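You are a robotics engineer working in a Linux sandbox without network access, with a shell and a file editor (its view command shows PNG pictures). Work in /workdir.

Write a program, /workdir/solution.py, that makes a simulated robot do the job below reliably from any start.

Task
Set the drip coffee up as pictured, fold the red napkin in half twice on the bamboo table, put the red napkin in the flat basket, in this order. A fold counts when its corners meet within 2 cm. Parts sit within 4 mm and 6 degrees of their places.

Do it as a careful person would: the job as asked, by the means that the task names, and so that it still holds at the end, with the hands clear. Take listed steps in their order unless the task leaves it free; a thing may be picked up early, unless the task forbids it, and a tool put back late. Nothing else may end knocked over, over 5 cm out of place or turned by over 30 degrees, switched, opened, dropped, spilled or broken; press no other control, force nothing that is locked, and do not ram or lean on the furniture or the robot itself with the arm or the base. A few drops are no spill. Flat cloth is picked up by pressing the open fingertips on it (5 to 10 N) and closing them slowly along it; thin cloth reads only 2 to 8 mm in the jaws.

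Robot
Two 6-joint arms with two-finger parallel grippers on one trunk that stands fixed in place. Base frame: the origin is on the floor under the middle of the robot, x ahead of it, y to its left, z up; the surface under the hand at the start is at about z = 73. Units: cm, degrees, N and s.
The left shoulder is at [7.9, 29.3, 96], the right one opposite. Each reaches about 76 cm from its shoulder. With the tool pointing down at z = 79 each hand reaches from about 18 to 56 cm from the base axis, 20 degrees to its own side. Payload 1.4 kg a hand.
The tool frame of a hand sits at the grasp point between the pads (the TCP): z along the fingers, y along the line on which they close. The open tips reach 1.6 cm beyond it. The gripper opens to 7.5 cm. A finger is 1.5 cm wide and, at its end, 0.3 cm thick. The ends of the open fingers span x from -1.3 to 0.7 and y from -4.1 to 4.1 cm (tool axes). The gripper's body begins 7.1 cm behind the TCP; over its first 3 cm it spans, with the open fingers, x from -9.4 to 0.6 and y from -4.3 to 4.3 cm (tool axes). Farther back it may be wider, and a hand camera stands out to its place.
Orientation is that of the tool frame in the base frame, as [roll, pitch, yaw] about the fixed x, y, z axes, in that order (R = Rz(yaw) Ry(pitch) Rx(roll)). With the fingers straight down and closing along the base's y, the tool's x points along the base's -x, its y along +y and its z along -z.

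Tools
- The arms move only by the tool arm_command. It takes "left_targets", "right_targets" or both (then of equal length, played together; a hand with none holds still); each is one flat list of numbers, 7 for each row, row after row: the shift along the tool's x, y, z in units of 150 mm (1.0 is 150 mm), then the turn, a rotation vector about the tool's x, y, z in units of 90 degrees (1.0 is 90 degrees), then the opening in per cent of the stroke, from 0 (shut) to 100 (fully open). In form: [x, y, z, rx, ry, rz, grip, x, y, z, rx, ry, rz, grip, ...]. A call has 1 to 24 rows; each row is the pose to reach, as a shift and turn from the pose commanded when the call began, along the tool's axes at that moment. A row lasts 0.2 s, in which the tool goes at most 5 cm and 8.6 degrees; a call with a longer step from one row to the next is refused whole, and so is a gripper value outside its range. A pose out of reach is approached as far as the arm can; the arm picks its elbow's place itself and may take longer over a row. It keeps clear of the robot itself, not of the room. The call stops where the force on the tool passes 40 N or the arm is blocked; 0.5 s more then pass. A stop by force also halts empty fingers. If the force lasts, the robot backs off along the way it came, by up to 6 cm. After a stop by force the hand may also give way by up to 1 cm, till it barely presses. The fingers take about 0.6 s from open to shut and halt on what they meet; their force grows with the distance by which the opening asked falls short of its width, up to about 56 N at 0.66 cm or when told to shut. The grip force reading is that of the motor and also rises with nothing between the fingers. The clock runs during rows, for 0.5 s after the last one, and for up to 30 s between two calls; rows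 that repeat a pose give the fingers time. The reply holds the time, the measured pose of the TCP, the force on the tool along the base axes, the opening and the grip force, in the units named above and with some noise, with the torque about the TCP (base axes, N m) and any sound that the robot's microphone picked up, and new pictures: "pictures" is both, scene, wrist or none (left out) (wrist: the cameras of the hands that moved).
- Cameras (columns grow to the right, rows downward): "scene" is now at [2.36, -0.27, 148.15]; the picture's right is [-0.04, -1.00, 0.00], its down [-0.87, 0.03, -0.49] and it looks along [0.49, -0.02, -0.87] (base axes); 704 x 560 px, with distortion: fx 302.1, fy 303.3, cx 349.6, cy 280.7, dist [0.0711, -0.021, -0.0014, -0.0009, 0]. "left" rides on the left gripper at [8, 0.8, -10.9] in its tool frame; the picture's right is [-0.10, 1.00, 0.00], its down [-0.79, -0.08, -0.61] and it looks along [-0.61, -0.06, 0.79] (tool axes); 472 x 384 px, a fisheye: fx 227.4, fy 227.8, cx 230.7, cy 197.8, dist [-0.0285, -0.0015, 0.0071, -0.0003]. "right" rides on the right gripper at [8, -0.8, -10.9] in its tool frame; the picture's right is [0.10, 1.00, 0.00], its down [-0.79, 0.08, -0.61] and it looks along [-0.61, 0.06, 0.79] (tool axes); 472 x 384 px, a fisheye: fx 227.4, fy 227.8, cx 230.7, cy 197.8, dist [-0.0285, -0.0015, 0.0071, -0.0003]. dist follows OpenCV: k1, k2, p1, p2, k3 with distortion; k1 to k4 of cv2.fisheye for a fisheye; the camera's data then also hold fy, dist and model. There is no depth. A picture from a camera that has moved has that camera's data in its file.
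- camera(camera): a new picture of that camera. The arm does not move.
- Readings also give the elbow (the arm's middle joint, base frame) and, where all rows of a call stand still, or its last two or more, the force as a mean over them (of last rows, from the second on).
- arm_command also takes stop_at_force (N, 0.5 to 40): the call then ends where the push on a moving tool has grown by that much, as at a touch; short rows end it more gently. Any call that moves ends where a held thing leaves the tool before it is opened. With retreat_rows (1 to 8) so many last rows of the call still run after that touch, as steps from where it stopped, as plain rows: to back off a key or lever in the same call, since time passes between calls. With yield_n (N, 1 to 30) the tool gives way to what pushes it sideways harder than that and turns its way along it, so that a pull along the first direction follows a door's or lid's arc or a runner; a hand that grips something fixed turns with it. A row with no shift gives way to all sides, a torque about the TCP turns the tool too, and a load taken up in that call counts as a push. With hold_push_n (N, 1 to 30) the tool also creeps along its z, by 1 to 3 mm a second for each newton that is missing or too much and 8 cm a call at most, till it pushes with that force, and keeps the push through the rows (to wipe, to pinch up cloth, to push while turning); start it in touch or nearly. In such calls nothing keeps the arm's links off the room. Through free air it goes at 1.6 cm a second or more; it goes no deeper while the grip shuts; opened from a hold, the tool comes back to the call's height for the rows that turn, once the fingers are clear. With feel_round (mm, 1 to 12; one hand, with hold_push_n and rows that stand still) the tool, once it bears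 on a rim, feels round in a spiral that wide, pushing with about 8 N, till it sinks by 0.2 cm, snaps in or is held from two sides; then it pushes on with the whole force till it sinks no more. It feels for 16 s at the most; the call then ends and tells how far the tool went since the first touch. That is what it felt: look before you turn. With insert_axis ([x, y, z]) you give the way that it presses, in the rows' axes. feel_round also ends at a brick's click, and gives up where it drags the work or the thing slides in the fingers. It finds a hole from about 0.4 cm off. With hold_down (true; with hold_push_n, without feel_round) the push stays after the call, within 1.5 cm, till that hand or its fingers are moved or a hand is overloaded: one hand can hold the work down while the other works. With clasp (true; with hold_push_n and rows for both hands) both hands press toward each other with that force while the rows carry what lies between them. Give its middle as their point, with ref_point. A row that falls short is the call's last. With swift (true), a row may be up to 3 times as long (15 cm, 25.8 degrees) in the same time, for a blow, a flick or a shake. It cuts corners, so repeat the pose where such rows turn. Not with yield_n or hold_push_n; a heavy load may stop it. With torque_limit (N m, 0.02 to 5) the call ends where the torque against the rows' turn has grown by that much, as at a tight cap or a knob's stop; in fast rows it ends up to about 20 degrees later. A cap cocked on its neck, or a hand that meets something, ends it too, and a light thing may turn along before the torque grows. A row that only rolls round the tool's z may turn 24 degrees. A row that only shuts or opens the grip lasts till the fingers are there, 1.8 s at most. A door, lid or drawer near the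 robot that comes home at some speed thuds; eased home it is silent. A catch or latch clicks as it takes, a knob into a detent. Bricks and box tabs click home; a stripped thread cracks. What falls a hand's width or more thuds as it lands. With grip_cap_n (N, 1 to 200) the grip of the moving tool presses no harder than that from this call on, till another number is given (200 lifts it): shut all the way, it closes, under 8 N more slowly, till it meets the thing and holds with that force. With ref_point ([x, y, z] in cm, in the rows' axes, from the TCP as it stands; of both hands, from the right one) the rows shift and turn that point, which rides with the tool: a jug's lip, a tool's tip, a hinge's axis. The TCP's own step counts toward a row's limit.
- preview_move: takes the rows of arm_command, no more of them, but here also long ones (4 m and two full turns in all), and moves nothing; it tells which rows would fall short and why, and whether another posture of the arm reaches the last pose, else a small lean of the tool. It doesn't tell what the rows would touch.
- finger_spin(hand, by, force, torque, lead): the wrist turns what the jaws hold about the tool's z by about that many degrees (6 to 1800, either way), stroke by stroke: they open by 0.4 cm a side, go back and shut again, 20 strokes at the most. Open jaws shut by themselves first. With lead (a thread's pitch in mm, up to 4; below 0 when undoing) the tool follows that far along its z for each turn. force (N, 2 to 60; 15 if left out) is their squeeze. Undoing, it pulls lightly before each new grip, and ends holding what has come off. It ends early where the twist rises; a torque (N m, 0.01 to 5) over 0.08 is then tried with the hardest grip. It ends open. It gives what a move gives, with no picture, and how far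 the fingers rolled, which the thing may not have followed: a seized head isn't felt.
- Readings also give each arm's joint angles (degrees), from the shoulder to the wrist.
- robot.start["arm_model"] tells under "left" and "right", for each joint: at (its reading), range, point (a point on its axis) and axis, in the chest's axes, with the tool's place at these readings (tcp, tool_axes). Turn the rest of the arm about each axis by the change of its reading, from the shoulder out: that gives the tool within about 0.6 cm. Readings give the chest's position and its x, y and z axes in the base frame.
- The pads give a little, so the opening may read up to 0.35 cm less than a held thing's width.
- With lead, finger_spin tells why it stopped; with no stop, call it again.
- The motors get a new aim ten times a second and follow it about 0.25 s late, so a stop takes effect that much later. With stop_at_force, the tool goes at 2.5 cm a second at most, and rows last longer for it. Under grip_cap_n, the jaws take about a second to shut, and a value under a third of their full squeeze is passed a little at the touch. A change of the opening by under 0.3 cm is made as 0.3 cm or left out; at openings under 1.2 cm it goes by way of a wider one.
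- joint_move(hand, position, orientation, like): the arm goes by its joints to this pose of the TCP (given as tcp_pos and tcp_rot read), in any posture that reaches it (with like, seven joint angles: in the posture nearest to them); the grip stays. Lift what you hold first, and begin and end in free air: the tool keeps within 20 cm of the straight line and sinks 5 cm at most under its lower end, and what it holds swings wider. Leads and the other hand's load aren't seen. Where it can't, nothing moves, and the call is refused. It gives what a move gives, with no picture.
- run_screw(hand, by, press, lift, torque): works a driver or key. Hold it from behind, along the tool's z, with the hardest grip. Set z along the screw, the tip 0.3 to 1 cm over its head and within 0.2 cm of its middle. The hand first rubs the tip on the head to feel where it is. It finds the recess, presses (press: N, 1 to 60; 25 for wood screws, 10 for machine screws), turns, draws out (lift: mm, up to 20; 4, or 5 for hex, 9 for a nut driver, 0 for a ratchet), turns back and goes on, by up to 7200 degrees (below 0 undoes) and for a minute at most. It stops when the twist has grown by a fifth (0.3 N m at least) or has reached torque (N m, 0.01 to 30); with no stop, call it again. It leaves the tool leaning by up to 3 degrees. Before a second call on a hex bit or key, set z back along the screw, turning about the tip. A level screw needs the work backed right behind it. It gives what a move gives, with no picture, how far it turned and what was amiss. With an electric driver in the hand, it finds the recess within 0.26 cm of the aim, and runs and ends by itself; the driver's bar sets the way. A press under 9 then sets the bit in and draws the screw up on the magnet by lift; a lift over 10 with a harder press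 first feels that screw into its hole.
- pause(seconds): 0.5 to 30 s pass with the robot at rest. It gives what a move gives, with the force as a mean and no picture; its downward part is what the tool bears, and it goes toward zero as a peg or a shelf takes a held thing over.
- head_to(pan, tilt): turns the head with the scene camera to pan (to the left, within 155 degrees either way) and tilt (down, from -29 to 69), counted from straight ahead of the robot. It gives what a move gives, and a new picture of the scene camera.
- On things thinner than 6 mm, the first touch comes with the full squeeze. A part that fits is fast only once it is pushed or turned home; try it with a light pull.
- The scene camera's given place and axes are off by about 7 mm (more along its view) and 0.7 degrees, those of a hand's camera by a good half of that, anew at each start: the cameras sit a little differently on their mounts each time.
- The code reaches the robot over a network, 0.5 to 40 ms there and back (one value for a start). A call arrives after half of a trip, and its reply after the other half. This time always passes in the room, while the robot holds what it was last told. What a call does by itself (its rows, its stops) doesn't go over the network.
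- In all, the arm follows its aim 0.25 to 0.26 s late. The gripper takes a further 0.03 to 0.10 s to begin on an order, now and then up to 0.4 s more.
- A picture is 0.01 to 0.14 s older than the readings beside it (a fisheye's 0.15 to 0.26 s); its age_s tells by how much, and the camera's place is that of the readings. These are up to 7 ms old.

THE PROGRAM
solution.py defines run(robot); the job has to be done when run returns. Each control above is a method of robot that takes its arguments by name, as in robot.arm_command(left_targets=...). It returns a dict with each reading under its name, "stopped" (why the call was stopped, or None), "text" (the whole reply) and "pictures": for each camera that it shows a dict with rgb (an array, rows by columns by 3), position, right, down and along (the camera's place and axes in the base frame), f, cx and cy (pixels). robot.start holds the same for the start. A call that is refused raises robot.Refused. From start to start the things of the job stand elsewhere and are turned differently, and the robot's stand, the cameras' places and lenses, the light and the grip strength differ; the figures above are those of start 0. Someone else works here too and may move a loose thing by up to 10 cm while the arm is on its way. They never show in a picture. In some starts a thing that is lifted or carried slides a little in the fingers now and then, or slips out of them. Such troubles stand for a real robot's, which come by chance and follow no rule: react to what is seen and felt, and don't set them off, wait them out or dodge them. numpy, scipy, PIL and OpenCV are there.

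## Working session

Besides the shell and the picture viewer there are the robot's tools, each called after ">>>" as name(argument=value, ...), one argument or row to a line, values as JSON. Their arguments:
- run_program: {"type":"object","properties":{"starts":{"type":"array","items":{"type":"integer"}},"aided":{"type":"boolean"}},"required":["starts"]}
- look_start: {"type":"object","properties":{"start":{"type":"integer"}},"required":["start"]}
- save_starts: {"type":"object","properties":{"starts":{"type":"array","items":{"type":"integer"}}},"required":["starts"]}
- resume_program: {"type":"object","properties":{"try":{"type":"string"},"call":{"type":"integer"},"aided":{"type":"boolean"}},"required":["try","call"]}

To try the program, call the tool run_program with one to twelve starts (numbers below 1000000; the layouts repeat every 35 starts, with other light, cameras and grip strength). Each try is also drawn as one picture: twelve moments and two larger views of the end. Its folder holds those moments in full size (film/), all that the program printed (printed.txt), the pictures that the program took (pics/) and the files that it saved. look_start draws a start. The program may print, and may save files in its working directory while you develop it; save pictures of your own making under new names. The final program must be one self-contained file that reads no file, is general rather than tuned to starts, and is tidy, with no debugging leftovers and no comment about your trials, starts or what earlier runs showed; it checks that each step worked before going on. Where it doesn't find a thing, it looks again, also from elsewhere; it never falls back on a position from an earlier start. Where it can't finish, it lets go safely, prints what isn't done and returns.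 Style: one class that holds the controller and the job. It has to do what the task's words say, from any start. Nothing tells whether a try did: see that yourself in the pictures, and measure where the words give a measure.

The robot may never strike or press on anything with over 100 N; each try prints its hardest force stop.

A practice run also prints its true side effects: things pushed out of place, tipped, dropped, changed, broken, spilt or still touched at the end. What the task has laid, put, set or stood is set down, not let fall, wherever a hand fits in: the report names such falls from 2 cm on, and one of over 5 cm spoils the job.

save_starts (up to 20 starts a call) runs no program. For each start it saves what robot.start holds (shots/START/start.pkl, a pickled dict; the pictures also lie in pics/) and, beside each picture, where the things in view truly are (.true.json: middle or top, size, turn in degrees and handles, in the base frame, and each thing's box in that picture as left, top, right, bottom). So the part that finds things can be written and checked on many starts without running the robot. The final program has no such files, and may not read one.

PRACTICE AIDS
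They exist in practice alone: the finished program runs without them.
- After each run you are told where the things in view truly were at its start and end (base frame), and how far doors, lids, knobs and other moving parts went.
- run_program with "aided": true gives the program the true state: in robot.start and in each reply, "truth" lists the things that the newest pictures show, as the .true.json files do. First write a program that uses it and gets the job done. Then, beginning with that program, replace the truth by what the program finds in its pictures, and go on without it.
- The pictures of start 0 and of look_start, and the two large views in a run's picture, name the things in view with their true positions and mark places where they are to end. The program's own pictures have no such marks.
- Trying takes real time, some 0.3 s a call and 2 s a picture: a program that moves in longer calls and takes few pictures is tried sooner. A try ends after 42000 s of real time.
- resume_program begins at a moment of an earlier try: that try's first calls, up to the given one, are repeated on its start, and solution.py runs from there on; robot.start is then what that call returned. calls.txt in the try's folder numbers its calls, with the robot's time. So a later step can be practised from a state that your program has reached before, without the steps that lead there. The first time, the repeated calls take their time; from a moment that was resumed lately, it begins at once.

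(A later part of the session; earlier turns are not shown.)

```bash
cd /workdir && cat src/45_cloth.py src/50_class.py
```

```text
# ---------------------------------------------------------------- how the hands hold cloth

SQUARE = 30.3


def strains(hand, pose, gap, poses):
    """What speaks against a pose: joint limits, reach and nearby things."""
    farther = shift(*2.5 * outward(hand, pose[:3, 3])) @ pose
    short = norm((links(hand, joints(hand, farther))[-1] - farther)[:3, 3])
    room = clearance([pose], gap, poses, ('table', 'basket'))
    return np.array([max(6 - leeway(hand, pose), 0) / 2.2 + 2 * short, 1.7 * max(1.5 - room, 0)])


def ease(aims, poses, guesses=None, level=(), fixed=None, gap=0.0, upright=10):
    """For each hand's spot and yaw, the tool's pose with the least swing, lean and roll that reach it with ease.

    Also returns these tilts. The hands in level keep both fingertips equally high. fixed holds the pose of a hand that stays.
    """
    def unpack(values):
        tilts = {hand: tilt * [1, 1, hand not in level] for hand, tilt in zip(aims, values.reshape(-1, 3))}
        return {hand: tips_pose(spot, yaw + tilts[hand][0], *tilts[hand][1:]) for hand, (spot, yaw) in aims.items()}, tilts

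    def faults(values):
        tools, tilts = unpack(values)
        both = {**(fixed or {}), **tools}
        parts = [[1.7 * max(margin - room_between(both), 0) if len(both) > 1 else 0]]
        for hand, tilt in tilts.items():
            parts += [(tilt - [0, upright, 0]) / ([15, 10, 1] if hand in level else [30, 40, 30]), strains(hand, tools[hand], gap, poses)]
        return np.concatenate(parts)

    margin = 1.8 + 0.15 * max(np.ptp([spot for spot, _ in aims.values()], axis=0).max() - 14, 0)
    starts = [np.ravel([(guesses or {}).get(hand, (0, upright, 0)) for hand in aims]), np.tile([0, 30, 0], len(aims))]
    fits = [least_squares(faults, start + 0.1, x_scale=10, ftol=0.01, max_nfev=15) for start in starts]
    return unpack(min(fits, key=lambda fit: fit.cost).x)


def gathering(pose, way, opening, share, step):
    """The pose and gap at a share of closing on cloth that lies toward way.

    The inner finger nearly stays, and the hand rolls so that the outer one keeps a step lower, on the table.
    """
    gap = opening * (1 - share)
    pivot = shift(*carry(pose, TIPS) + way * gap / 2) @ turn(2, heading(way))
    roll = np.degrees(step / max(opening + 0.3, 1.5) - step / max(gap + 0.3, 1.5))
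    return shift(*way * opening * share * V['follow']) @ pivot @ turn(1, roll) @ invert(pivot) @ pose, gap


def flat_frame(point, yaw):
    return shift(*point[:2], TABLE) @ turn(2, yaw)


def line_aims(frame, x, z, width, facings):
    """Each hand's spot and yaw for holding the ends of a line, x ahead of its frame and z over it."""
    return {hand: (carry(frame, [x, -SIDE[hand] * width / 2, z]), heading(frame[:2, 0]) + 90 * facing)
            for hand, facing in facings.items()}


def strip_site(poses, edge, limit):
    """Where the first fold's open side is laid, no farther left than limit: a frame with x toward the fold.

    The strip points at the robot, keeps off the other things, and lets the hands finish both folds within easy reach.
    """
    area = np.array([[x, y, 0, 2.5] for x in np.linspace(0, 19, 5) for y in np.linspace(-15, 15, 7)])
    sites = []
    for slant, y in itertools.product(range(10, 31, 4), range(-10, 36)):
        site = flat_frame([0, y], slant - 90)
        site = shift(max(edge + V['margin'], 26) - carry(site, area[:, :3])[:, 0].min()) @ site
        balls = np.column_stack([carry(site, area[:, :3]), area[:, 3]])
        room = min(distance(balls, name, pose) for name, pose in poses.items() if name in RINGS)
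        reaches = [norm(carry(site, spot)[:2] - [6, -30 * SIDE[hand]])
                   for hand, spot in (('left', [4.5, 14, 0]), ('right', [28, 0, 0]), ('right', [3.5, -14, 0]))]
        sites.append((np.sum(np.maximum(np.subtract(reaches, [56, 48, 50]), 0) ** 2) / 10 + slant / 10 + abs(y - 10) / 50
                      + 10 * max(-room, 0) + 5 * max(balls[:, 1].max() - limit, 0), len(sites), site))
    return min(sites)[2]


# ---------------------------------------------------------------- the controller and the job

# The filter's blocks of six numbers, each with its mean and standard deviation at the start. A joint's
# error is an offset, a sag under its load, a lag behind its last motion, and a play that any move renews.
ARM_ERRORS = {'offset': ([0] * 6, [1.5, 1.5, 1.5, 2, 2, 3]),
              'sag': ([0, 0.03, 0.1, 0.8, 0.8, 0], [0, 0.12, 0.25, 0.7, 0.7, 0.2]),
              'lag': ([0.12, 0.03, 0.03, 0, 0.05, 0.05], [0.06, 0.05, 0.06, 0.06, 0.07, 0.05]),
              'play': ([0] * 6, [0.07, 0.08, 0.1, 0.2, 0.25, 0.15]),
              'mount': ([0] * 6, [0.25, 0.25, 0.45, 0.4, 0.4, 0.4])}
BLOCKS = {'scene': ([0] * 6, [0.7, 0.7, 1.0, 0.7, 0.7, 0.7]), 'glance': ([0] * 6, [0.08] * 6),
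          **{(hand, kind): prior for hand in SIDE for kind, prior in ARM_ERRORS.items()},
          **{name: ([0] * 6, [0] * 6) for name in (*RINGS, 'napkin')}}
SLOT = {key: slice(6 * i, 6 * i + 6) for i, key in enumerate(BLOCKS)}
# The share of a thing's edges that a picture has to show for it to count as seen.
SEEN = {'server': 0.6, 'phin': 0.5, 'lid': 0.55, 'tea': 0.5, 'press': 0.5, 'pot': 0.45, 'tumbler': 0.4,
        'basket': 0.45, 'napkin': 0.55}
# The score that a search's find has to reach.
FOUND = {'server': 0.5, 'phin': 0.35, 'lid': 0.45, 'tea': 0.18, 'press': 0.38, 'pot': 0.25, 'tumbler': 0.24, 'basket': 0.38}


class Job:
    """A step that can't be done raises RuntimeError; the job then lets go, looks again and tries anew."""

    def __init__(self, robot):
        self.robot, self.reading = robot, robot.start
        self.x = np.concatenate([mean for mean, _ in BLOCKS.values()]).astype(float)
        self.spread = np.diag(np.concatenate([sigma for _, sigma in BLOCKS.values()]) ** 2)
        self.anchor, self.holder, self.fixtures, self.missed = {}, {}, {'table': shift(z=TABLE)}, set(FOUND)
        self.aim = {hand: self.read(hand) for hand in SIDE}
        self.gap = {hand: self.reading[hand + '_finger_gap'] for hand in SIDE}
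        self.q = {hand: joints(hand, self.read(hand)) for hand in SIDE}
        self.loads = {hand: joint_loads(hand, self.q[hand]) for hand in SIDE}
        self.sense = {hand: np.zeros(6) for hand in SIDE}
        self.mount = {hand: invert(self.read(hand)) @ camera_pose(robot.start['pictures'][hand]) for hand in SIDE}
        self.pictures, self.placed, self.adrift, self.tilts = {}, [], set(), {}
        self.cloth = self.corners = self.edge = self.origin = None

    # ------------------------------------------------------------ the belief

    def read(self, hand):
        roll, pitch, yaw = self.reading[hand + '_tcp_rot']
        return shift(*self.reading[hand + '_tcp_pos']) @ turn(2, yaw) @ turn(1, pitch) @ turn(0, roll)

    def joint_errors(self, hand, x, loads):
        offset, sag, lag, play = (x[SLOT[hand, kind]] for kind in ('offset', 'sag', 'lag', 'play'))
        return offset + sag * loads - lag * self.sense[hand] + play

    def tool(self, hand, x=None):
        """Where the hand truly is."""
        x = self.x if x is None else x
        return links(hand, self.q[hand] + self.joint_errors(hand, x, self.loads[hand]))[-1]

    def tools(self):
        return {hand: self.tool(hand) for hand in SIDE}

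    def reading_for(self, hand, pose):
        """What the hand reads when it truly is at pose."""
        q = joints(hand, pose)
        return links(hand, q - self.joint_errors(hand, self.x, joint_loads(hand, q)))[-1]

    def eye(self, camera, x=None):
        x = self.x if x is None else x
        if camera == 'scene':
            return self.pictures['scene']['pose'] @ twist(x[SLOT['scene']] + x[SLOT['glance']])
        return self.tool(camera, x) @ self.mount[camera] @ twist(x[SLOT[camera, 'mount']])

    def pose(self, name, x=None):
        x = self.x if x is None else x
        local = self.anchor[name] @ twist(x[SLOT[name]])
        return self.tool(self.holder[name], x) @ local if self.holder.get(name) else local

    def poses(self):
        return {**self.fixtures, **{name: self.pose(name) for name in self.anchor}}

    def columns(self, *owners):
        """The filter's entries that belong to these things, hands or cameras."""
        owners += ('glance',) * ('scene' in owners) + tuple(self.holder.get(owner) for owner in owners)
        return [i for key, slot in SLOT.items() if (key if isinstance(key, str) else key[0]) in owners
                for i in range(slot.start, slot.stop)]

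    def learn(self, miss, *owners):
        """Updates the filter with the knowledge that miss(x) is a standard normal error."""
        prior = self.x
        for _ in range(3):
            value, slope = derive(miss, self.x, self.columns(*owners))
            gain = np.linalg.solve(slope @ self.spread @ slope.T + np.eye(len(value)), slope @ self.spread).T
            before, self.x = self.x, prior - gain @ (value - slope @ (self.x - prior))
            if abs(self.x - before).max() < 0.3:
                break
        rest = np.eye(len(prior)) - gain @ slope
        self.spread = rest @ self.spread @ rest.T + gain @ gain.T

    def forget(self, key, kept, sigma):
        """Keeps only a share of what is known of a block, and adds new doubt."""
        slot, kept = SLOT[key], np.broadcast_to(kept, 6)
        self.x[slot] *= kept
        self.spread[slot] *= kept[:, None]
        self.spread[:, slot] *= kept
        self.spread[slot, slot] += np.diag(np.square(sigma))

    def put(self, name, pose, sigma):
        self.anchor[name], self.holder[name] = pose, None
        self.forget(name, 0, sigma)

    def loosen(self, name, slide, angle):
        """Allows for a thing's having moved: over its support, or between the pads."""
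        if self.holder[name]:
            lever = invert(self.anchor[name]) @ shift(*PAD)
            slope = derive(lambda v: untwist(lever @ twist(v) @ invert(lever)), np.zeros(6), range(6))[1]
            slope *= [slide, 0.005, slide, angle / 10, angle, angle / 10]
            self.spread[SLOT[name], SLOT[name]] += slope @ slope.T
        elif self.pose(name)[2, 3] > TABLE + 0.6:
            self.forget(name, 1, [slide / 2, slide / 2, slide / 2, angle, angle, 0])
        else:
            self.forget(name, 1, [slide, slide, 0, 0, 0, angle])

    def hand_over(self, name, holder):
        """Lets a thing ride with a hand from now on, or with none."""
        def local(x):
            return (invert(self.tool(holder, x)) if holder else np.eye(4)) @ self.pose(name, x)

        anchor, change = local(self.x), np.eye(len(self.x))
        change[SLOT[name]] = derive(lambda x: untwist(invert(anchor) @ local(x)), self.x, self.columns(name, holder))[1]
        self.spread = change @ self.spread @ change.T
        self.x[SLOT[name]] = 0
        self.anchor[name], self.holder[name] = anchor, holder

    def note(self, reply):
        self.reading = reply
        for hand in SIDE:
            q = joints(hand, self.read(hand))
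            moved, self.q[hand] = q - self.q[hand], q
            if abs(moved).max() > 0.12:
                self.loads[hand] = joint_loads(hand, q)
                self.sense[hand] = np.clip(self.sense[hand] + moved / 0.2, -1, 1)
                kept = np.exp(-abs(moved) / 1.0 - 0.1)
                self.forget((hand, 'play'), kept, np.sqrt(1 - kept ** 2) * ARM_ERRORS['play'][1])
                self.forget((hand, 'offset'), 1, np.full(6, 0.015 * np.sqrt(abs(moved).max())))
                for name in (name for name, holder in self.holder.items() if holder == hand):
                    self.loosen(name, 0.02 + 0.003 * abs(moved).max(), 0.2 + 0.03 * abs(moved).max())

    # ------------------------------------------------------------ looking

    def develop(self, camera, picture):
        picture = self.pictures[camera] = dict(picture, planes=colour_planes(picture['rgb']))
        if camera == 'scene':
            picture.update(pose=camera_pose(picture), clear=np.ones(picture['planes'].shape[:2], np.float32))
            self.forget('glance', 0, BLOCKS['glance'][1])
        else:
            tool = invert(self.eye(camera)) @ self.tool(camera)
            picture['clear'] = hand_mask(picture, tool, self.reading[camera + '_finger_gap'])
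        picture['tint'] = table_tint(picture)
        return picture

    def register(self, picture, relative, edges_at, enough, *owners):
        """Fits edges whose pose in the camera's frame is relative(x), and learns from them if enough are found."""
        guess = relative(self.x)
        slope = derive(lambda x: untwist(invert(guess) @ relative(x)), self.x, self.columns(*owners))[1]
        pose, share, evidence = fit_edges(picture, guess, slope @ self.spread @ slope.T, edges_at)
        if share >= enough:
            self.learn(lambda x: evidence[0] @ untwist(invert(pose) @ relative(x)) - evidence[1], *owners)
        return share >= enough

    def see_fingers(self, hand, picture):
        """Learns from the fingers' outline how the camera sits on the hand."""
        picture = dict(picture, planes=colour_planes(picture['rgb']), clear=np.ones(picture['rgb'].shape[:2], 'f4'))
        edges = finger_edges(self.reading[hand + '_finger_gap'])
        return self.register(picture, lambda x: invert(self.mount[hand] @ twist(x[SLOT[hand, 'mount']])),
                             lambda _: edges, 0.6, hand)

    def see(self, camera, name):
        """Looks for a thing in a camera's last picture: True if seen, False if it isn't there, None if unsure."""
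        picture, eye, poses = self.pictures[camera], self.eye(camera), self.poses()

        def edges_at(pose):
            edges = unhidden_edges(name, {**poses, name: eye @ pose}, eye[:3, 3])
            if len(edges) == 0:
                return edges
            return edges[sample(picture['clear'], project(picture, carry(pose, edges[:, :3]))) > 0.9]

        def relative(x):
            return invert(self.eye(camera, x)) @ self.pose(name, x)

        guess = relative(self.x)
        shown, whole = len(edges_at(guess)), len(thing_edges(name, invert(guess)[:3, 3]))
        if shown < max(10, 0.3 * whole):
            return None
        if self.register(picture, relative, edges_at, SEEN[name], camera, name):
            return True
        if name in self.placed or self.sunk(name) or shown < 0.6 * whole and not self.holder[name]:
            return None
        spread = self.spread.copy()
        self.loosen(name, 0.8, 6)
        if self.register(picture, relative, edges_at, SEEN[name] + 0.1, camera, name):
            return True
        self.spread = spread
        return False

    def observe(self, camera, picture):
        """Updates the belief from a picture."""
        self.develop(camera, picture)
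        for name in SEEN:
            seen = self.see(camera, name) if name in self.anchor else None
            if seen is not None:
                self.missed = self.missed - {name} if seen else self.missed | {name}

    def search(self, camera, strictness=1.0):
        """Searches the table in a camera's last picture for the missed things; tells whether all are found."""
        for name in FOUND:
            if name not in self.missed or self.holder.get(name):
                continue
            others = {other: self.pose(other) for other in self.anchor.keys() - self.missed - set(self.placed)}
            for score, pose in find_on_table(self.pictures[camera], self.eye(camera), name):
                middle = np.append(carry(pose, [0, 0, 0.6]), 1.0)
                if score > FOUND[name] * strictness and middle[0] > (self.edge or 0) - 3 and all(
                        distance(middle, *other) > 0 for other in others.items() if other[0] in FOUND):
                    self.put(name, pose, [1, 1, 0.02, 0.1, 0.1, 3])
                    if self.see(camera, name) or strictness == 1:
                        self.missed.discard(name)
                        break
            for part in self.placed if name == 'server' else []:
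                self.put(part, seat(part, self.poses()), [0.5, 0.5, 0.1, 1.5, 1.5, 0])
        return not self.missed & {name for name in FOUND if not self.holder.get(name)}

    def survey(self):
        """Parks the hands and finds what is not where it was thought to be: with the scene camera, then with a hand's."""
        for pan, tilt, aside in ((-6, 58, 0), (-14, 62, 5), (4, 54, 8)):
            for hand in sorted(SIDE, key=lambda hand: self.read(hand)[0, 3]):
                self.park(hand, aside)
            self.note(self.robot.head_to(pan=pan, tilt=tilt))
            self.observe('scene', self.reading['pictures']['scene'])
            if self.search('scene'):
                return
        for x, y in [] if self.load('right') else itertools.product((28, 42), (-35, -18, 0)):
            self.travel('right', tool_pose([x, y, 96], heading(outward('right', [x, y]))), look=True)
            if self.search('right', 0.7):
                return
        raise RuntimeError('not found: ' + ', '.join(sorted(self.missed)))

    # ------------------------------------------------------------ moving

    def play(self, rows, look=False, **options):
        """Sends rows of (commanded pose, opening in cm) for one or both hands; tells whether all of them ran."""
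        count = len(next(iter(rows.values())))
        for first in range(0, count, 24):
            targets = {}
            for hand, line in rows.items():
                back = invert(self.aim[hand])
                targets[hand + '_targets'] = [
                    float(value) for pose, gap in line[first:first + 24]
                    for value in (*untwist(back @ pose) / np.repeat([15, 90], 3), np.clip(100 * gap / STROKE, 0, 100))]
            last = first + 24 >= count
            self.note(self.robot.arm_command(pictures='wrist' if look and last else 'none', **targets, **options))
            cut = self.reading['stopped'] or 'out of reach' in self.reading['text']
            for hand, line in rows.items():
                self.aim[hand], self.gap[hand] = line[first:first + 24][-1]
                if cut or 'hold_push_n' in options:
                    self.aim[hand] = self.read(hand)
                    self.adrift.add(hand)
            for name, holder in self.holder.items():
                if holder and self.gap[holder] == 0 and not self.holds(holder, GRIPS[name][0]):
                    self.hand_over(name, None)
                    self.put(name, shift(*self.pose(name)[:2, 3], TABLE), [2, 2, 0.02, 0.1, 0.1, 3])
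                    self.missed.add(name)
                    raise RuntimeError(f'the {name} slipped out of the fingers')
            if cut:
                return False
        for hand in rows if look else []:
            self.observe(hand, self.reading['pictures'][hand])
        return True

    def settle(self, hand):
        """Makes the commanded pose known again after a call that left it unknown. For free air only."""
        if hand in self.adrift:
            self.aim[hand] = self.read(hand)
            with contextlib.suppress(self.robot.Refused):
                self.note(self.robot.joint_move(hand=hand, position=self.reading[hand + '_tcp_pos'],
                                                orientation=self.reading[hand + '_tcp_rot'],
                                                like=self.reading[hand + '_joint angles']))
                self.adrift.discard(hand)

    def glide(self, ways, gap=None, speed=3.0, look=False, rest=0, **options):
        """Moves hands together through commanded poses, easing into and out of each."""
        rows = {hand: [] for hand in ways}
        for leg in range(len(next(iter(ways.values())))):
            ends = {hand: ([self.aim[hand]] + way)[leg:leg + 2] for hand, way in ways.items()}
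            if all(abs(a - b).max() < 1e-3 for a, b in ends.values()):
                continue
            cruise = max(steps_between(a, b, speed, 2.7 * speed) for a, b in ends.values())
            pace = np.minimum(1, (np.minimum(np.arange(cruise + 2), np.arange(cruise + 2)[::-1]) + 1) / 3)
            pace = pace if cruise > 1 else np.ones(1)
            for hand, (a, b) in ends.items():
                rows[hand] += [blend(a, b, share) for share in np.cumsum(pace) / pace.sum()]
        for hand, line in rows.items():
            line += [ways[hand][-1]] * max(rest, 2 * look, len(line) == 0)
        return self.play({hand: [(pose, self.gap[hand] if gap is None else gap) for pose in line]
                          for hand, line in rows.items()}, look, **options)

    def go(self, hand, *poses, **options):
        """Moves a hand through true poses."""
        return self.glide({hand: [self.reading_for(hand, pose) for pose in poses]}, **options)

    def nudge(self, hand, pose, wiggle=0.0, **options):
        """Corrects a hand by what it lacks of a true pose nearby, so that friction is made up for.

        The command never lies more than a light push under the hand. A wiggle circles round it on the way.
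        """
        wanted = self.reading_for(hand, pose)
        lead = untwist(invert(wanted) @ self.aim[hand] @ invert(self.tool(hand)) @ pose)
        lead *= np.repeat([min(1, 1.0 / (norm(lead[:3]) + 1e-9)), min(1, 1.0 / (norm(lead[3:]) + 1e-9))], 3)
        aim = wanted @ twist(lead)
        aim[2, 3] = max(aim[2, 3], self.read(hand)[2, 3] - 1.1)
        if wiggle:
            phases = np.linspace(0, np.pi, 22)
            way = [shift(*wiggle * np.sin(a) ** 0.5 * turn(2, np.degrees(6 * a))[:2, 0]) @ aim for a in phases[:-1]]
            return self.play({hand: [(pose, self.gap[hand]) for pose in way + [aim] * 3]}, **options)
        return self.glide({hand: [aim]}, **{'speed': 0.7, **options})

    def load(self, hand):
        for name, holder in self.holder.items():
            if holder == hand:
                return name, invert(self.tool(hand)) @ self.pose(name)
        return None

    def travel(self, hand, goal, spared=(), **options):
        """Takes a hand to a true pose, over whatever stands between."""
        gap = max(self.reading[hand + '_finger_gap'], options.get('gap') or 0)
        way, _ = plan_route(hand, self.tools(), goal, gap, self.poses(), spared, self.load(hand))
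        if hand in self.adrift or options.get('gap', STROKE) < gap - 0.1:
            self.go(hand, way.pop(0))
            self.settle(hand)
        if not self.go(hand, *way, **options):
            raise RuntimeError('the arm did not get to where it was sent')

    def park(self, hand, aside=0):
        """Takes a hand out of the scene camera's way; what it holds stays upright."""
        goal = tool_pose([22 - aside / 2, -(41 + aside) * SIDE[hand], 100], -20 * SIDE[hand])
        if self.load(hand):
            lean = np.degrees(np.arccos(-self.tool(hand)[2, 2]))
            goal = tool_pose([28, -(50 + aside) * SIDE[hand], 93], -40 * SIDE[hand], lean)
        if norm((self.tool(hand) - goal)[:3, 3]) > 3.5:
            self.travel(hand, goal)

    def fingers(self, hand, gap, rows=3, **options):
        line = [(self.aim[hand], value) for value in np.linspace(self.reading[hand + '_finger_gap'], gap, rows + 1)[1:]]
        return self.play({hand: line + line[-1:] * 2}, **options)
```

```bash
cd /workdir && cat src/60_coffee.py src/80_run.py
```

```text
    # ------------------------------------------------------------ the coffee

    def off_seat(self, name, aside=(0, 0, 0)):
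        """A part's distance from its place, or from a spot aside of it, level and in height, and its tilt."""
        miss = invert(shift(*aside) @ seat(name, self.poses())) @ self.pose(name)
        return norm(miss[:2, 3]), miss[2, 3], np.degrees(np.arccos(min(miss[2, 2], 1)))

    def sunk(self, name):
        """Whether the press has dipped into the cup, where little of it shows."""
        if name != 'press' or 'phin' not in self.anchor:
            return False
        level, height, _ = self.off_seat(name)
        return level < 1.5 and height < STACKING[name][2] + 0.8

    def between_pads(self, hand, name, x):
        held = invert(self.tool(hand, x)) @ self.pose(name, x)
        return np.array([carry(held, [0, 0, GRIPS[name][1] + 1])[1] / 0.06, held[1, 2] / np.radians(0.7)])

    def holds(self, hand, width):
        return abs(self.reading[hand + '_finger_gap'] - width) < 0.7

    def withdraw(self, hand, rise, **options):
        """Draws a hand back from a thing: upward, and along the fingers where they lean."""
        start = self.tool(hand)
        back = -start[:3, 2] * [1, 1, 0]
        self.go(hand, shift(*(back * rise * 0.7)) @ shift(z=rise) @ start, speed=1.5, **options)

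    def grasp(self, name, hand, grip, width, above):
        """Comes down on a thing and closes the fingers on it; grip gives the hand's pose from the thing's."""
        def goal(rise=0.0):
            return shift(z=rise) @ grip(self.pose(name))

        self.park('left' if hand == 'right' else 'right')
        planned = self.pose(name)[:3, 3]
        self.travel(hand, goal(above), gap=opening(width), look=True)
        if name in self.missed or norm(self.pose(name)[:3, 3] - planned) > 1.5:
            raise RuntimeError(f'the {name} has been moved')
        self.go(hand, goal(above), goal(0.3), speed=1.5, look=True)
        for _ in range(5):
            if name not in self.missed and (abs(goal() - self.tool(hand))[:3, 3] < [0.2, 0.2, 0.3]).all():
                break
            self.nudge(hand, goal(), look=True)
        if name in self.missed or norm((goal() - self.tool(hand))[:3, 3]) > 0.7:
            raise RuntimeError(f'the {name} is not between the fingers')
        self.fingers(hand, width + 0.5, 2, grip_cap_n=GRIP_FORCE)
        self.fingers(hand, 0, 1, grip_cap_n=GRIP_FORCE)
        if not self.holds(hand, width):
            raise RuntimeError(f'the fingers missed the {name}')

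    def take(self, name, hand, lean, yaw):
        """Grips a part and lifts it a little."""
        width, height = GRIPS[name]
        self.grasp(name, hand, lambda pose: grip_pose(name, pose[:3, 3], yaw, lean), width, HEIGHTS[name] - height + 3)
        self.origin = self.pose(name)[:3, 3], yaw
        self.forget(name, 1, [0.15, 0.15, 0.03, 1.5, 1.5, 0])
        self.learn(lambda x: self.between_pads(hand, name, x), hand, name)
        self.hand_over(name, hand)
        self.go(hand, shift(z=2) @ self.tool(hand), speed=1.0, look=True)

    def holding_at(self, hand, foot, yaw):
        """The hand's pose that has the held part upright at foot."""
        back = invert(self.load(hand)[1])
        return shift(*foot) @ turn(2, yaw + 90 - heading(back[:2, 1])) @ back

    def let_go(self, name, hand, rest):
        """Opens the fingers on a part that should come to rest at the given pose, and looks at it."""
        self.fingers(hand, GRIPS[name][0] + 0.5, 3)
        self.put(name, rest, [0.12, 0.12, 0.1, 1.5, 1.5, 0])
        self.missed.discard(name)
        self.fingers(hand, min(GRIPS[name][0] + 1.3, STROKE), 2, look=True)
        self.withdraw(hand, HEIGHTS[name] - GRIPS[name][1] + 2, look=True)

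    def set_down(self, name, hand, yaw):
        """Brings the held part over its place, lowers it in and lets go.

        The hand's camera tells least how far away the part is, so further tries aim a little nearer and farther.
        """
        depth, aside = STACKING[name][2], np.zeros(3)

        def over(rise):
            return self.holding_at(hand, seat(name, self.poses())[:3, 3] + aside + [0, 0, rise], yaw)

        def step(rise, wiggle=0.0):
            for support in supports(name):
                self.loosen(support, 0.02 + wiggle / 5, 0.15)
            self.nudge(hand, over(rise), wiggle, look=True)
            return self.off_seat(name, aside)[:2]

        self.travel(hand, over(depth + 2), supports(name), speed=2.0, look=True)
        if 'server' in self.missed:
            self.survey()
            self.travel(hand, over(depth + 2), supports(name), speed=2.0, look=True)
        for attempt, farther in enumerate((0, -0.2, 0.2, 0, -0.4, 0.4)):
            aside = farther * turn(2, yaw)[:3, 0]
            level, height, _ = self.off_seat(name, aside)
            for _ in range(7):
                if level < 0.1 and depth + 0.15 < height < depth + 1.0:
                    break
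                level, height = step(max(depth + 0.6, height - 0.7))
            stalls = 0
            while height > (0.5 if name == 'press' else 0.15) and stalls < (1 if height < 0.3 else 3):
                before = height
                level, height = step(max(height - 0.9, -0.2), (0.2 + 0.04 * attempt) * stalls)
                stalls += height > before - 0.12
            if height < max(0.35, depth / 4):
                break
            self.go(hand, shift(z=max(depth + 1 - height, 0.8)) @ self.tool(hand), speed=0.7, look=True)
        else:
            raise RuntimeError(f'the {name} does not go into its place')
        self.let_go(name, hand, seat(name, self.poses()))

    def stand(self, name, hand, foot, yaw):
        """Stands a held part on a free spot."""
        self.travel(hand, self.holding_at(hand, foot + [0, 0, 1.5], yaw), speed=2.0, look=True)
        for _ in range(5):
            if self.pose(name)[2, 3] > foot[2] + 0.15:
                self.nudge(hand, self.holding_at(hand, foot, yaw), look=True)
        self.let_go(name, hand, shift(*self.pose(name)[:2, 3], foot[2]))

    def set_aside(self, name):
        foot, hand, lean, yaw_up, yaw_down = plan_aside(name, self.poses(), self.cloth, self.edge)
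        self.take(name, hand, lean, yaw_up)
        self.stand(name, hand, foot, yaw_down)

    def slide_server(self, way, hand, width, grip):
        """Grips a ring of the empty server and slides it over the table."""
        self.grasp('server', hand, lambda pose: pose @ grip, width, 4)
        self.put('server', way[-1], [0.8, 0.8, 0.02, 0.1, 0.1, 5])
        self.go(hand, *(pose @ grip for pose in way[1:]), speed=0.7)
        self.fingers(hand, opening(width))
        self.withdraw(hand, 4, look=True)
        self.survey()

    def make_room(self):
        """Brings the empty server's rings within easy reach; the part nearest to it may have to give way."""
        for _ in range(3):
            poses = self.poses()
            merit = seating_merit(poses)
            slide = plan_slide(poses, self.cloth, merit + 0.6 if merit > 0 else 2) if merit < 2.8 else None
            if slide:
                self.slide_server(*slide)
            elif merit > 0:
                return
            else:
                self.set_aside(min(STACKING, key=lambda name: norm((poses[name] - poses['server'])[:3, 3])))
        if seating_merit(self.poses()) < 0:
            raise RuntimeError('the server is out of reach')

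    def place(self, name):
        def plan():
            return plan_part(name, self.poses(), seat(name, self.poses())[:3, 3])

        merit, hand, lean, yaw_up, yaw_down = plan()
        if merit < 0:
            self.set_aside(name)
            merit, hand, lean, yaw_up, yaw_down = plan()
        if merit < 0:
            raise RuntimeError(f'there is no room to handle the {name}')
        self.take(name, hand, lean, yaw_up)
        self.set_down(name, hand, yaw_down)
        level, height, tilt = self.off_seat(name)
        if level > 0.3 or abs(height) > 0.35 or tilt > 4 or name in self.missed:
            raise RuntimeError(f'the {name} does not sit in its place')
        self.placed.append(name)

    # ------------------------------------------------------------ the whole job

    def release(self):
        """Sets down what the hands hold, and lets go."""
        pinching = [hand for hand in SIDE if self.holds_cloth(hand)]
        if pinching:
            for hand in pinching:
                self.settle(hand)
            drop = min(clearance([self.tool(hand)], 0, self.poses()) for hand in pinching) - 2
            self.glide({hand: [shift(z=-max(drop, 0)) @ self.aim[hand]] for hand in pinching}, speed=1.5)
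        for hand in SIDE:
            if self.load(hand):
                name = self.load(hand)[0]
                self.go(hand, shift(z=STACKING[name][2] + 1.5) @ self.tool(hand), speed=1.0)
                self.stand(name, hand, *self.origin)
            elif self.gap[hand] == 0:
                self.fingers(hand, min(self.reading[hand + '_finger_gap'] + 2, STROKE))
                self.withdraw(hand, 3)

    def attempt(self, step, *arguments):
        """Does a step of the job; after a trouble it lets go, looks and tries again. Tells whether it is done."""
        for tries in range(6):
            try:
                if tries:
                    self.release()
                    self.survey()
                step(*arguments)
                return True
            except (RuntimeError, self.robot.Refused) as trouble:
                print(trouble)
        return False

    def begin(self):
        self.find_napkin()
        self.fixtures['card'] = shift(*self.pose('server')[:3, 3]) @ CARD

    def finish(self):
        self.release()
        for hand in sorted(SIDE, key=lambda hand: self.read(hand)[0, 3]):
            self.park(hand)

    def run(self):
        for hand in SIDE:
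            self.see_fingers(hand, self.robot.start['pictures'][hand])
        steps = [('finding the things', self.begin), ('making room', self.make_room),
                 *((f'setting up the {name}', self.place, name) for name in STACKING),
                 ('folding the napkin', self.fold), ('putting the napkin in the basket', self.stow)]
        while steps and self.attempt(*steps[0][1:]):
            del steps[0]
        for _ in range(2):
            with contextlib.suppress(RuntimeError, self.robot.Refused):
                self.finish()
        print('Not done: ' + ', '.join(words for words, *_ in steps) if steps else 'Done.')


def run(robot):
    Job(robot).run()
```

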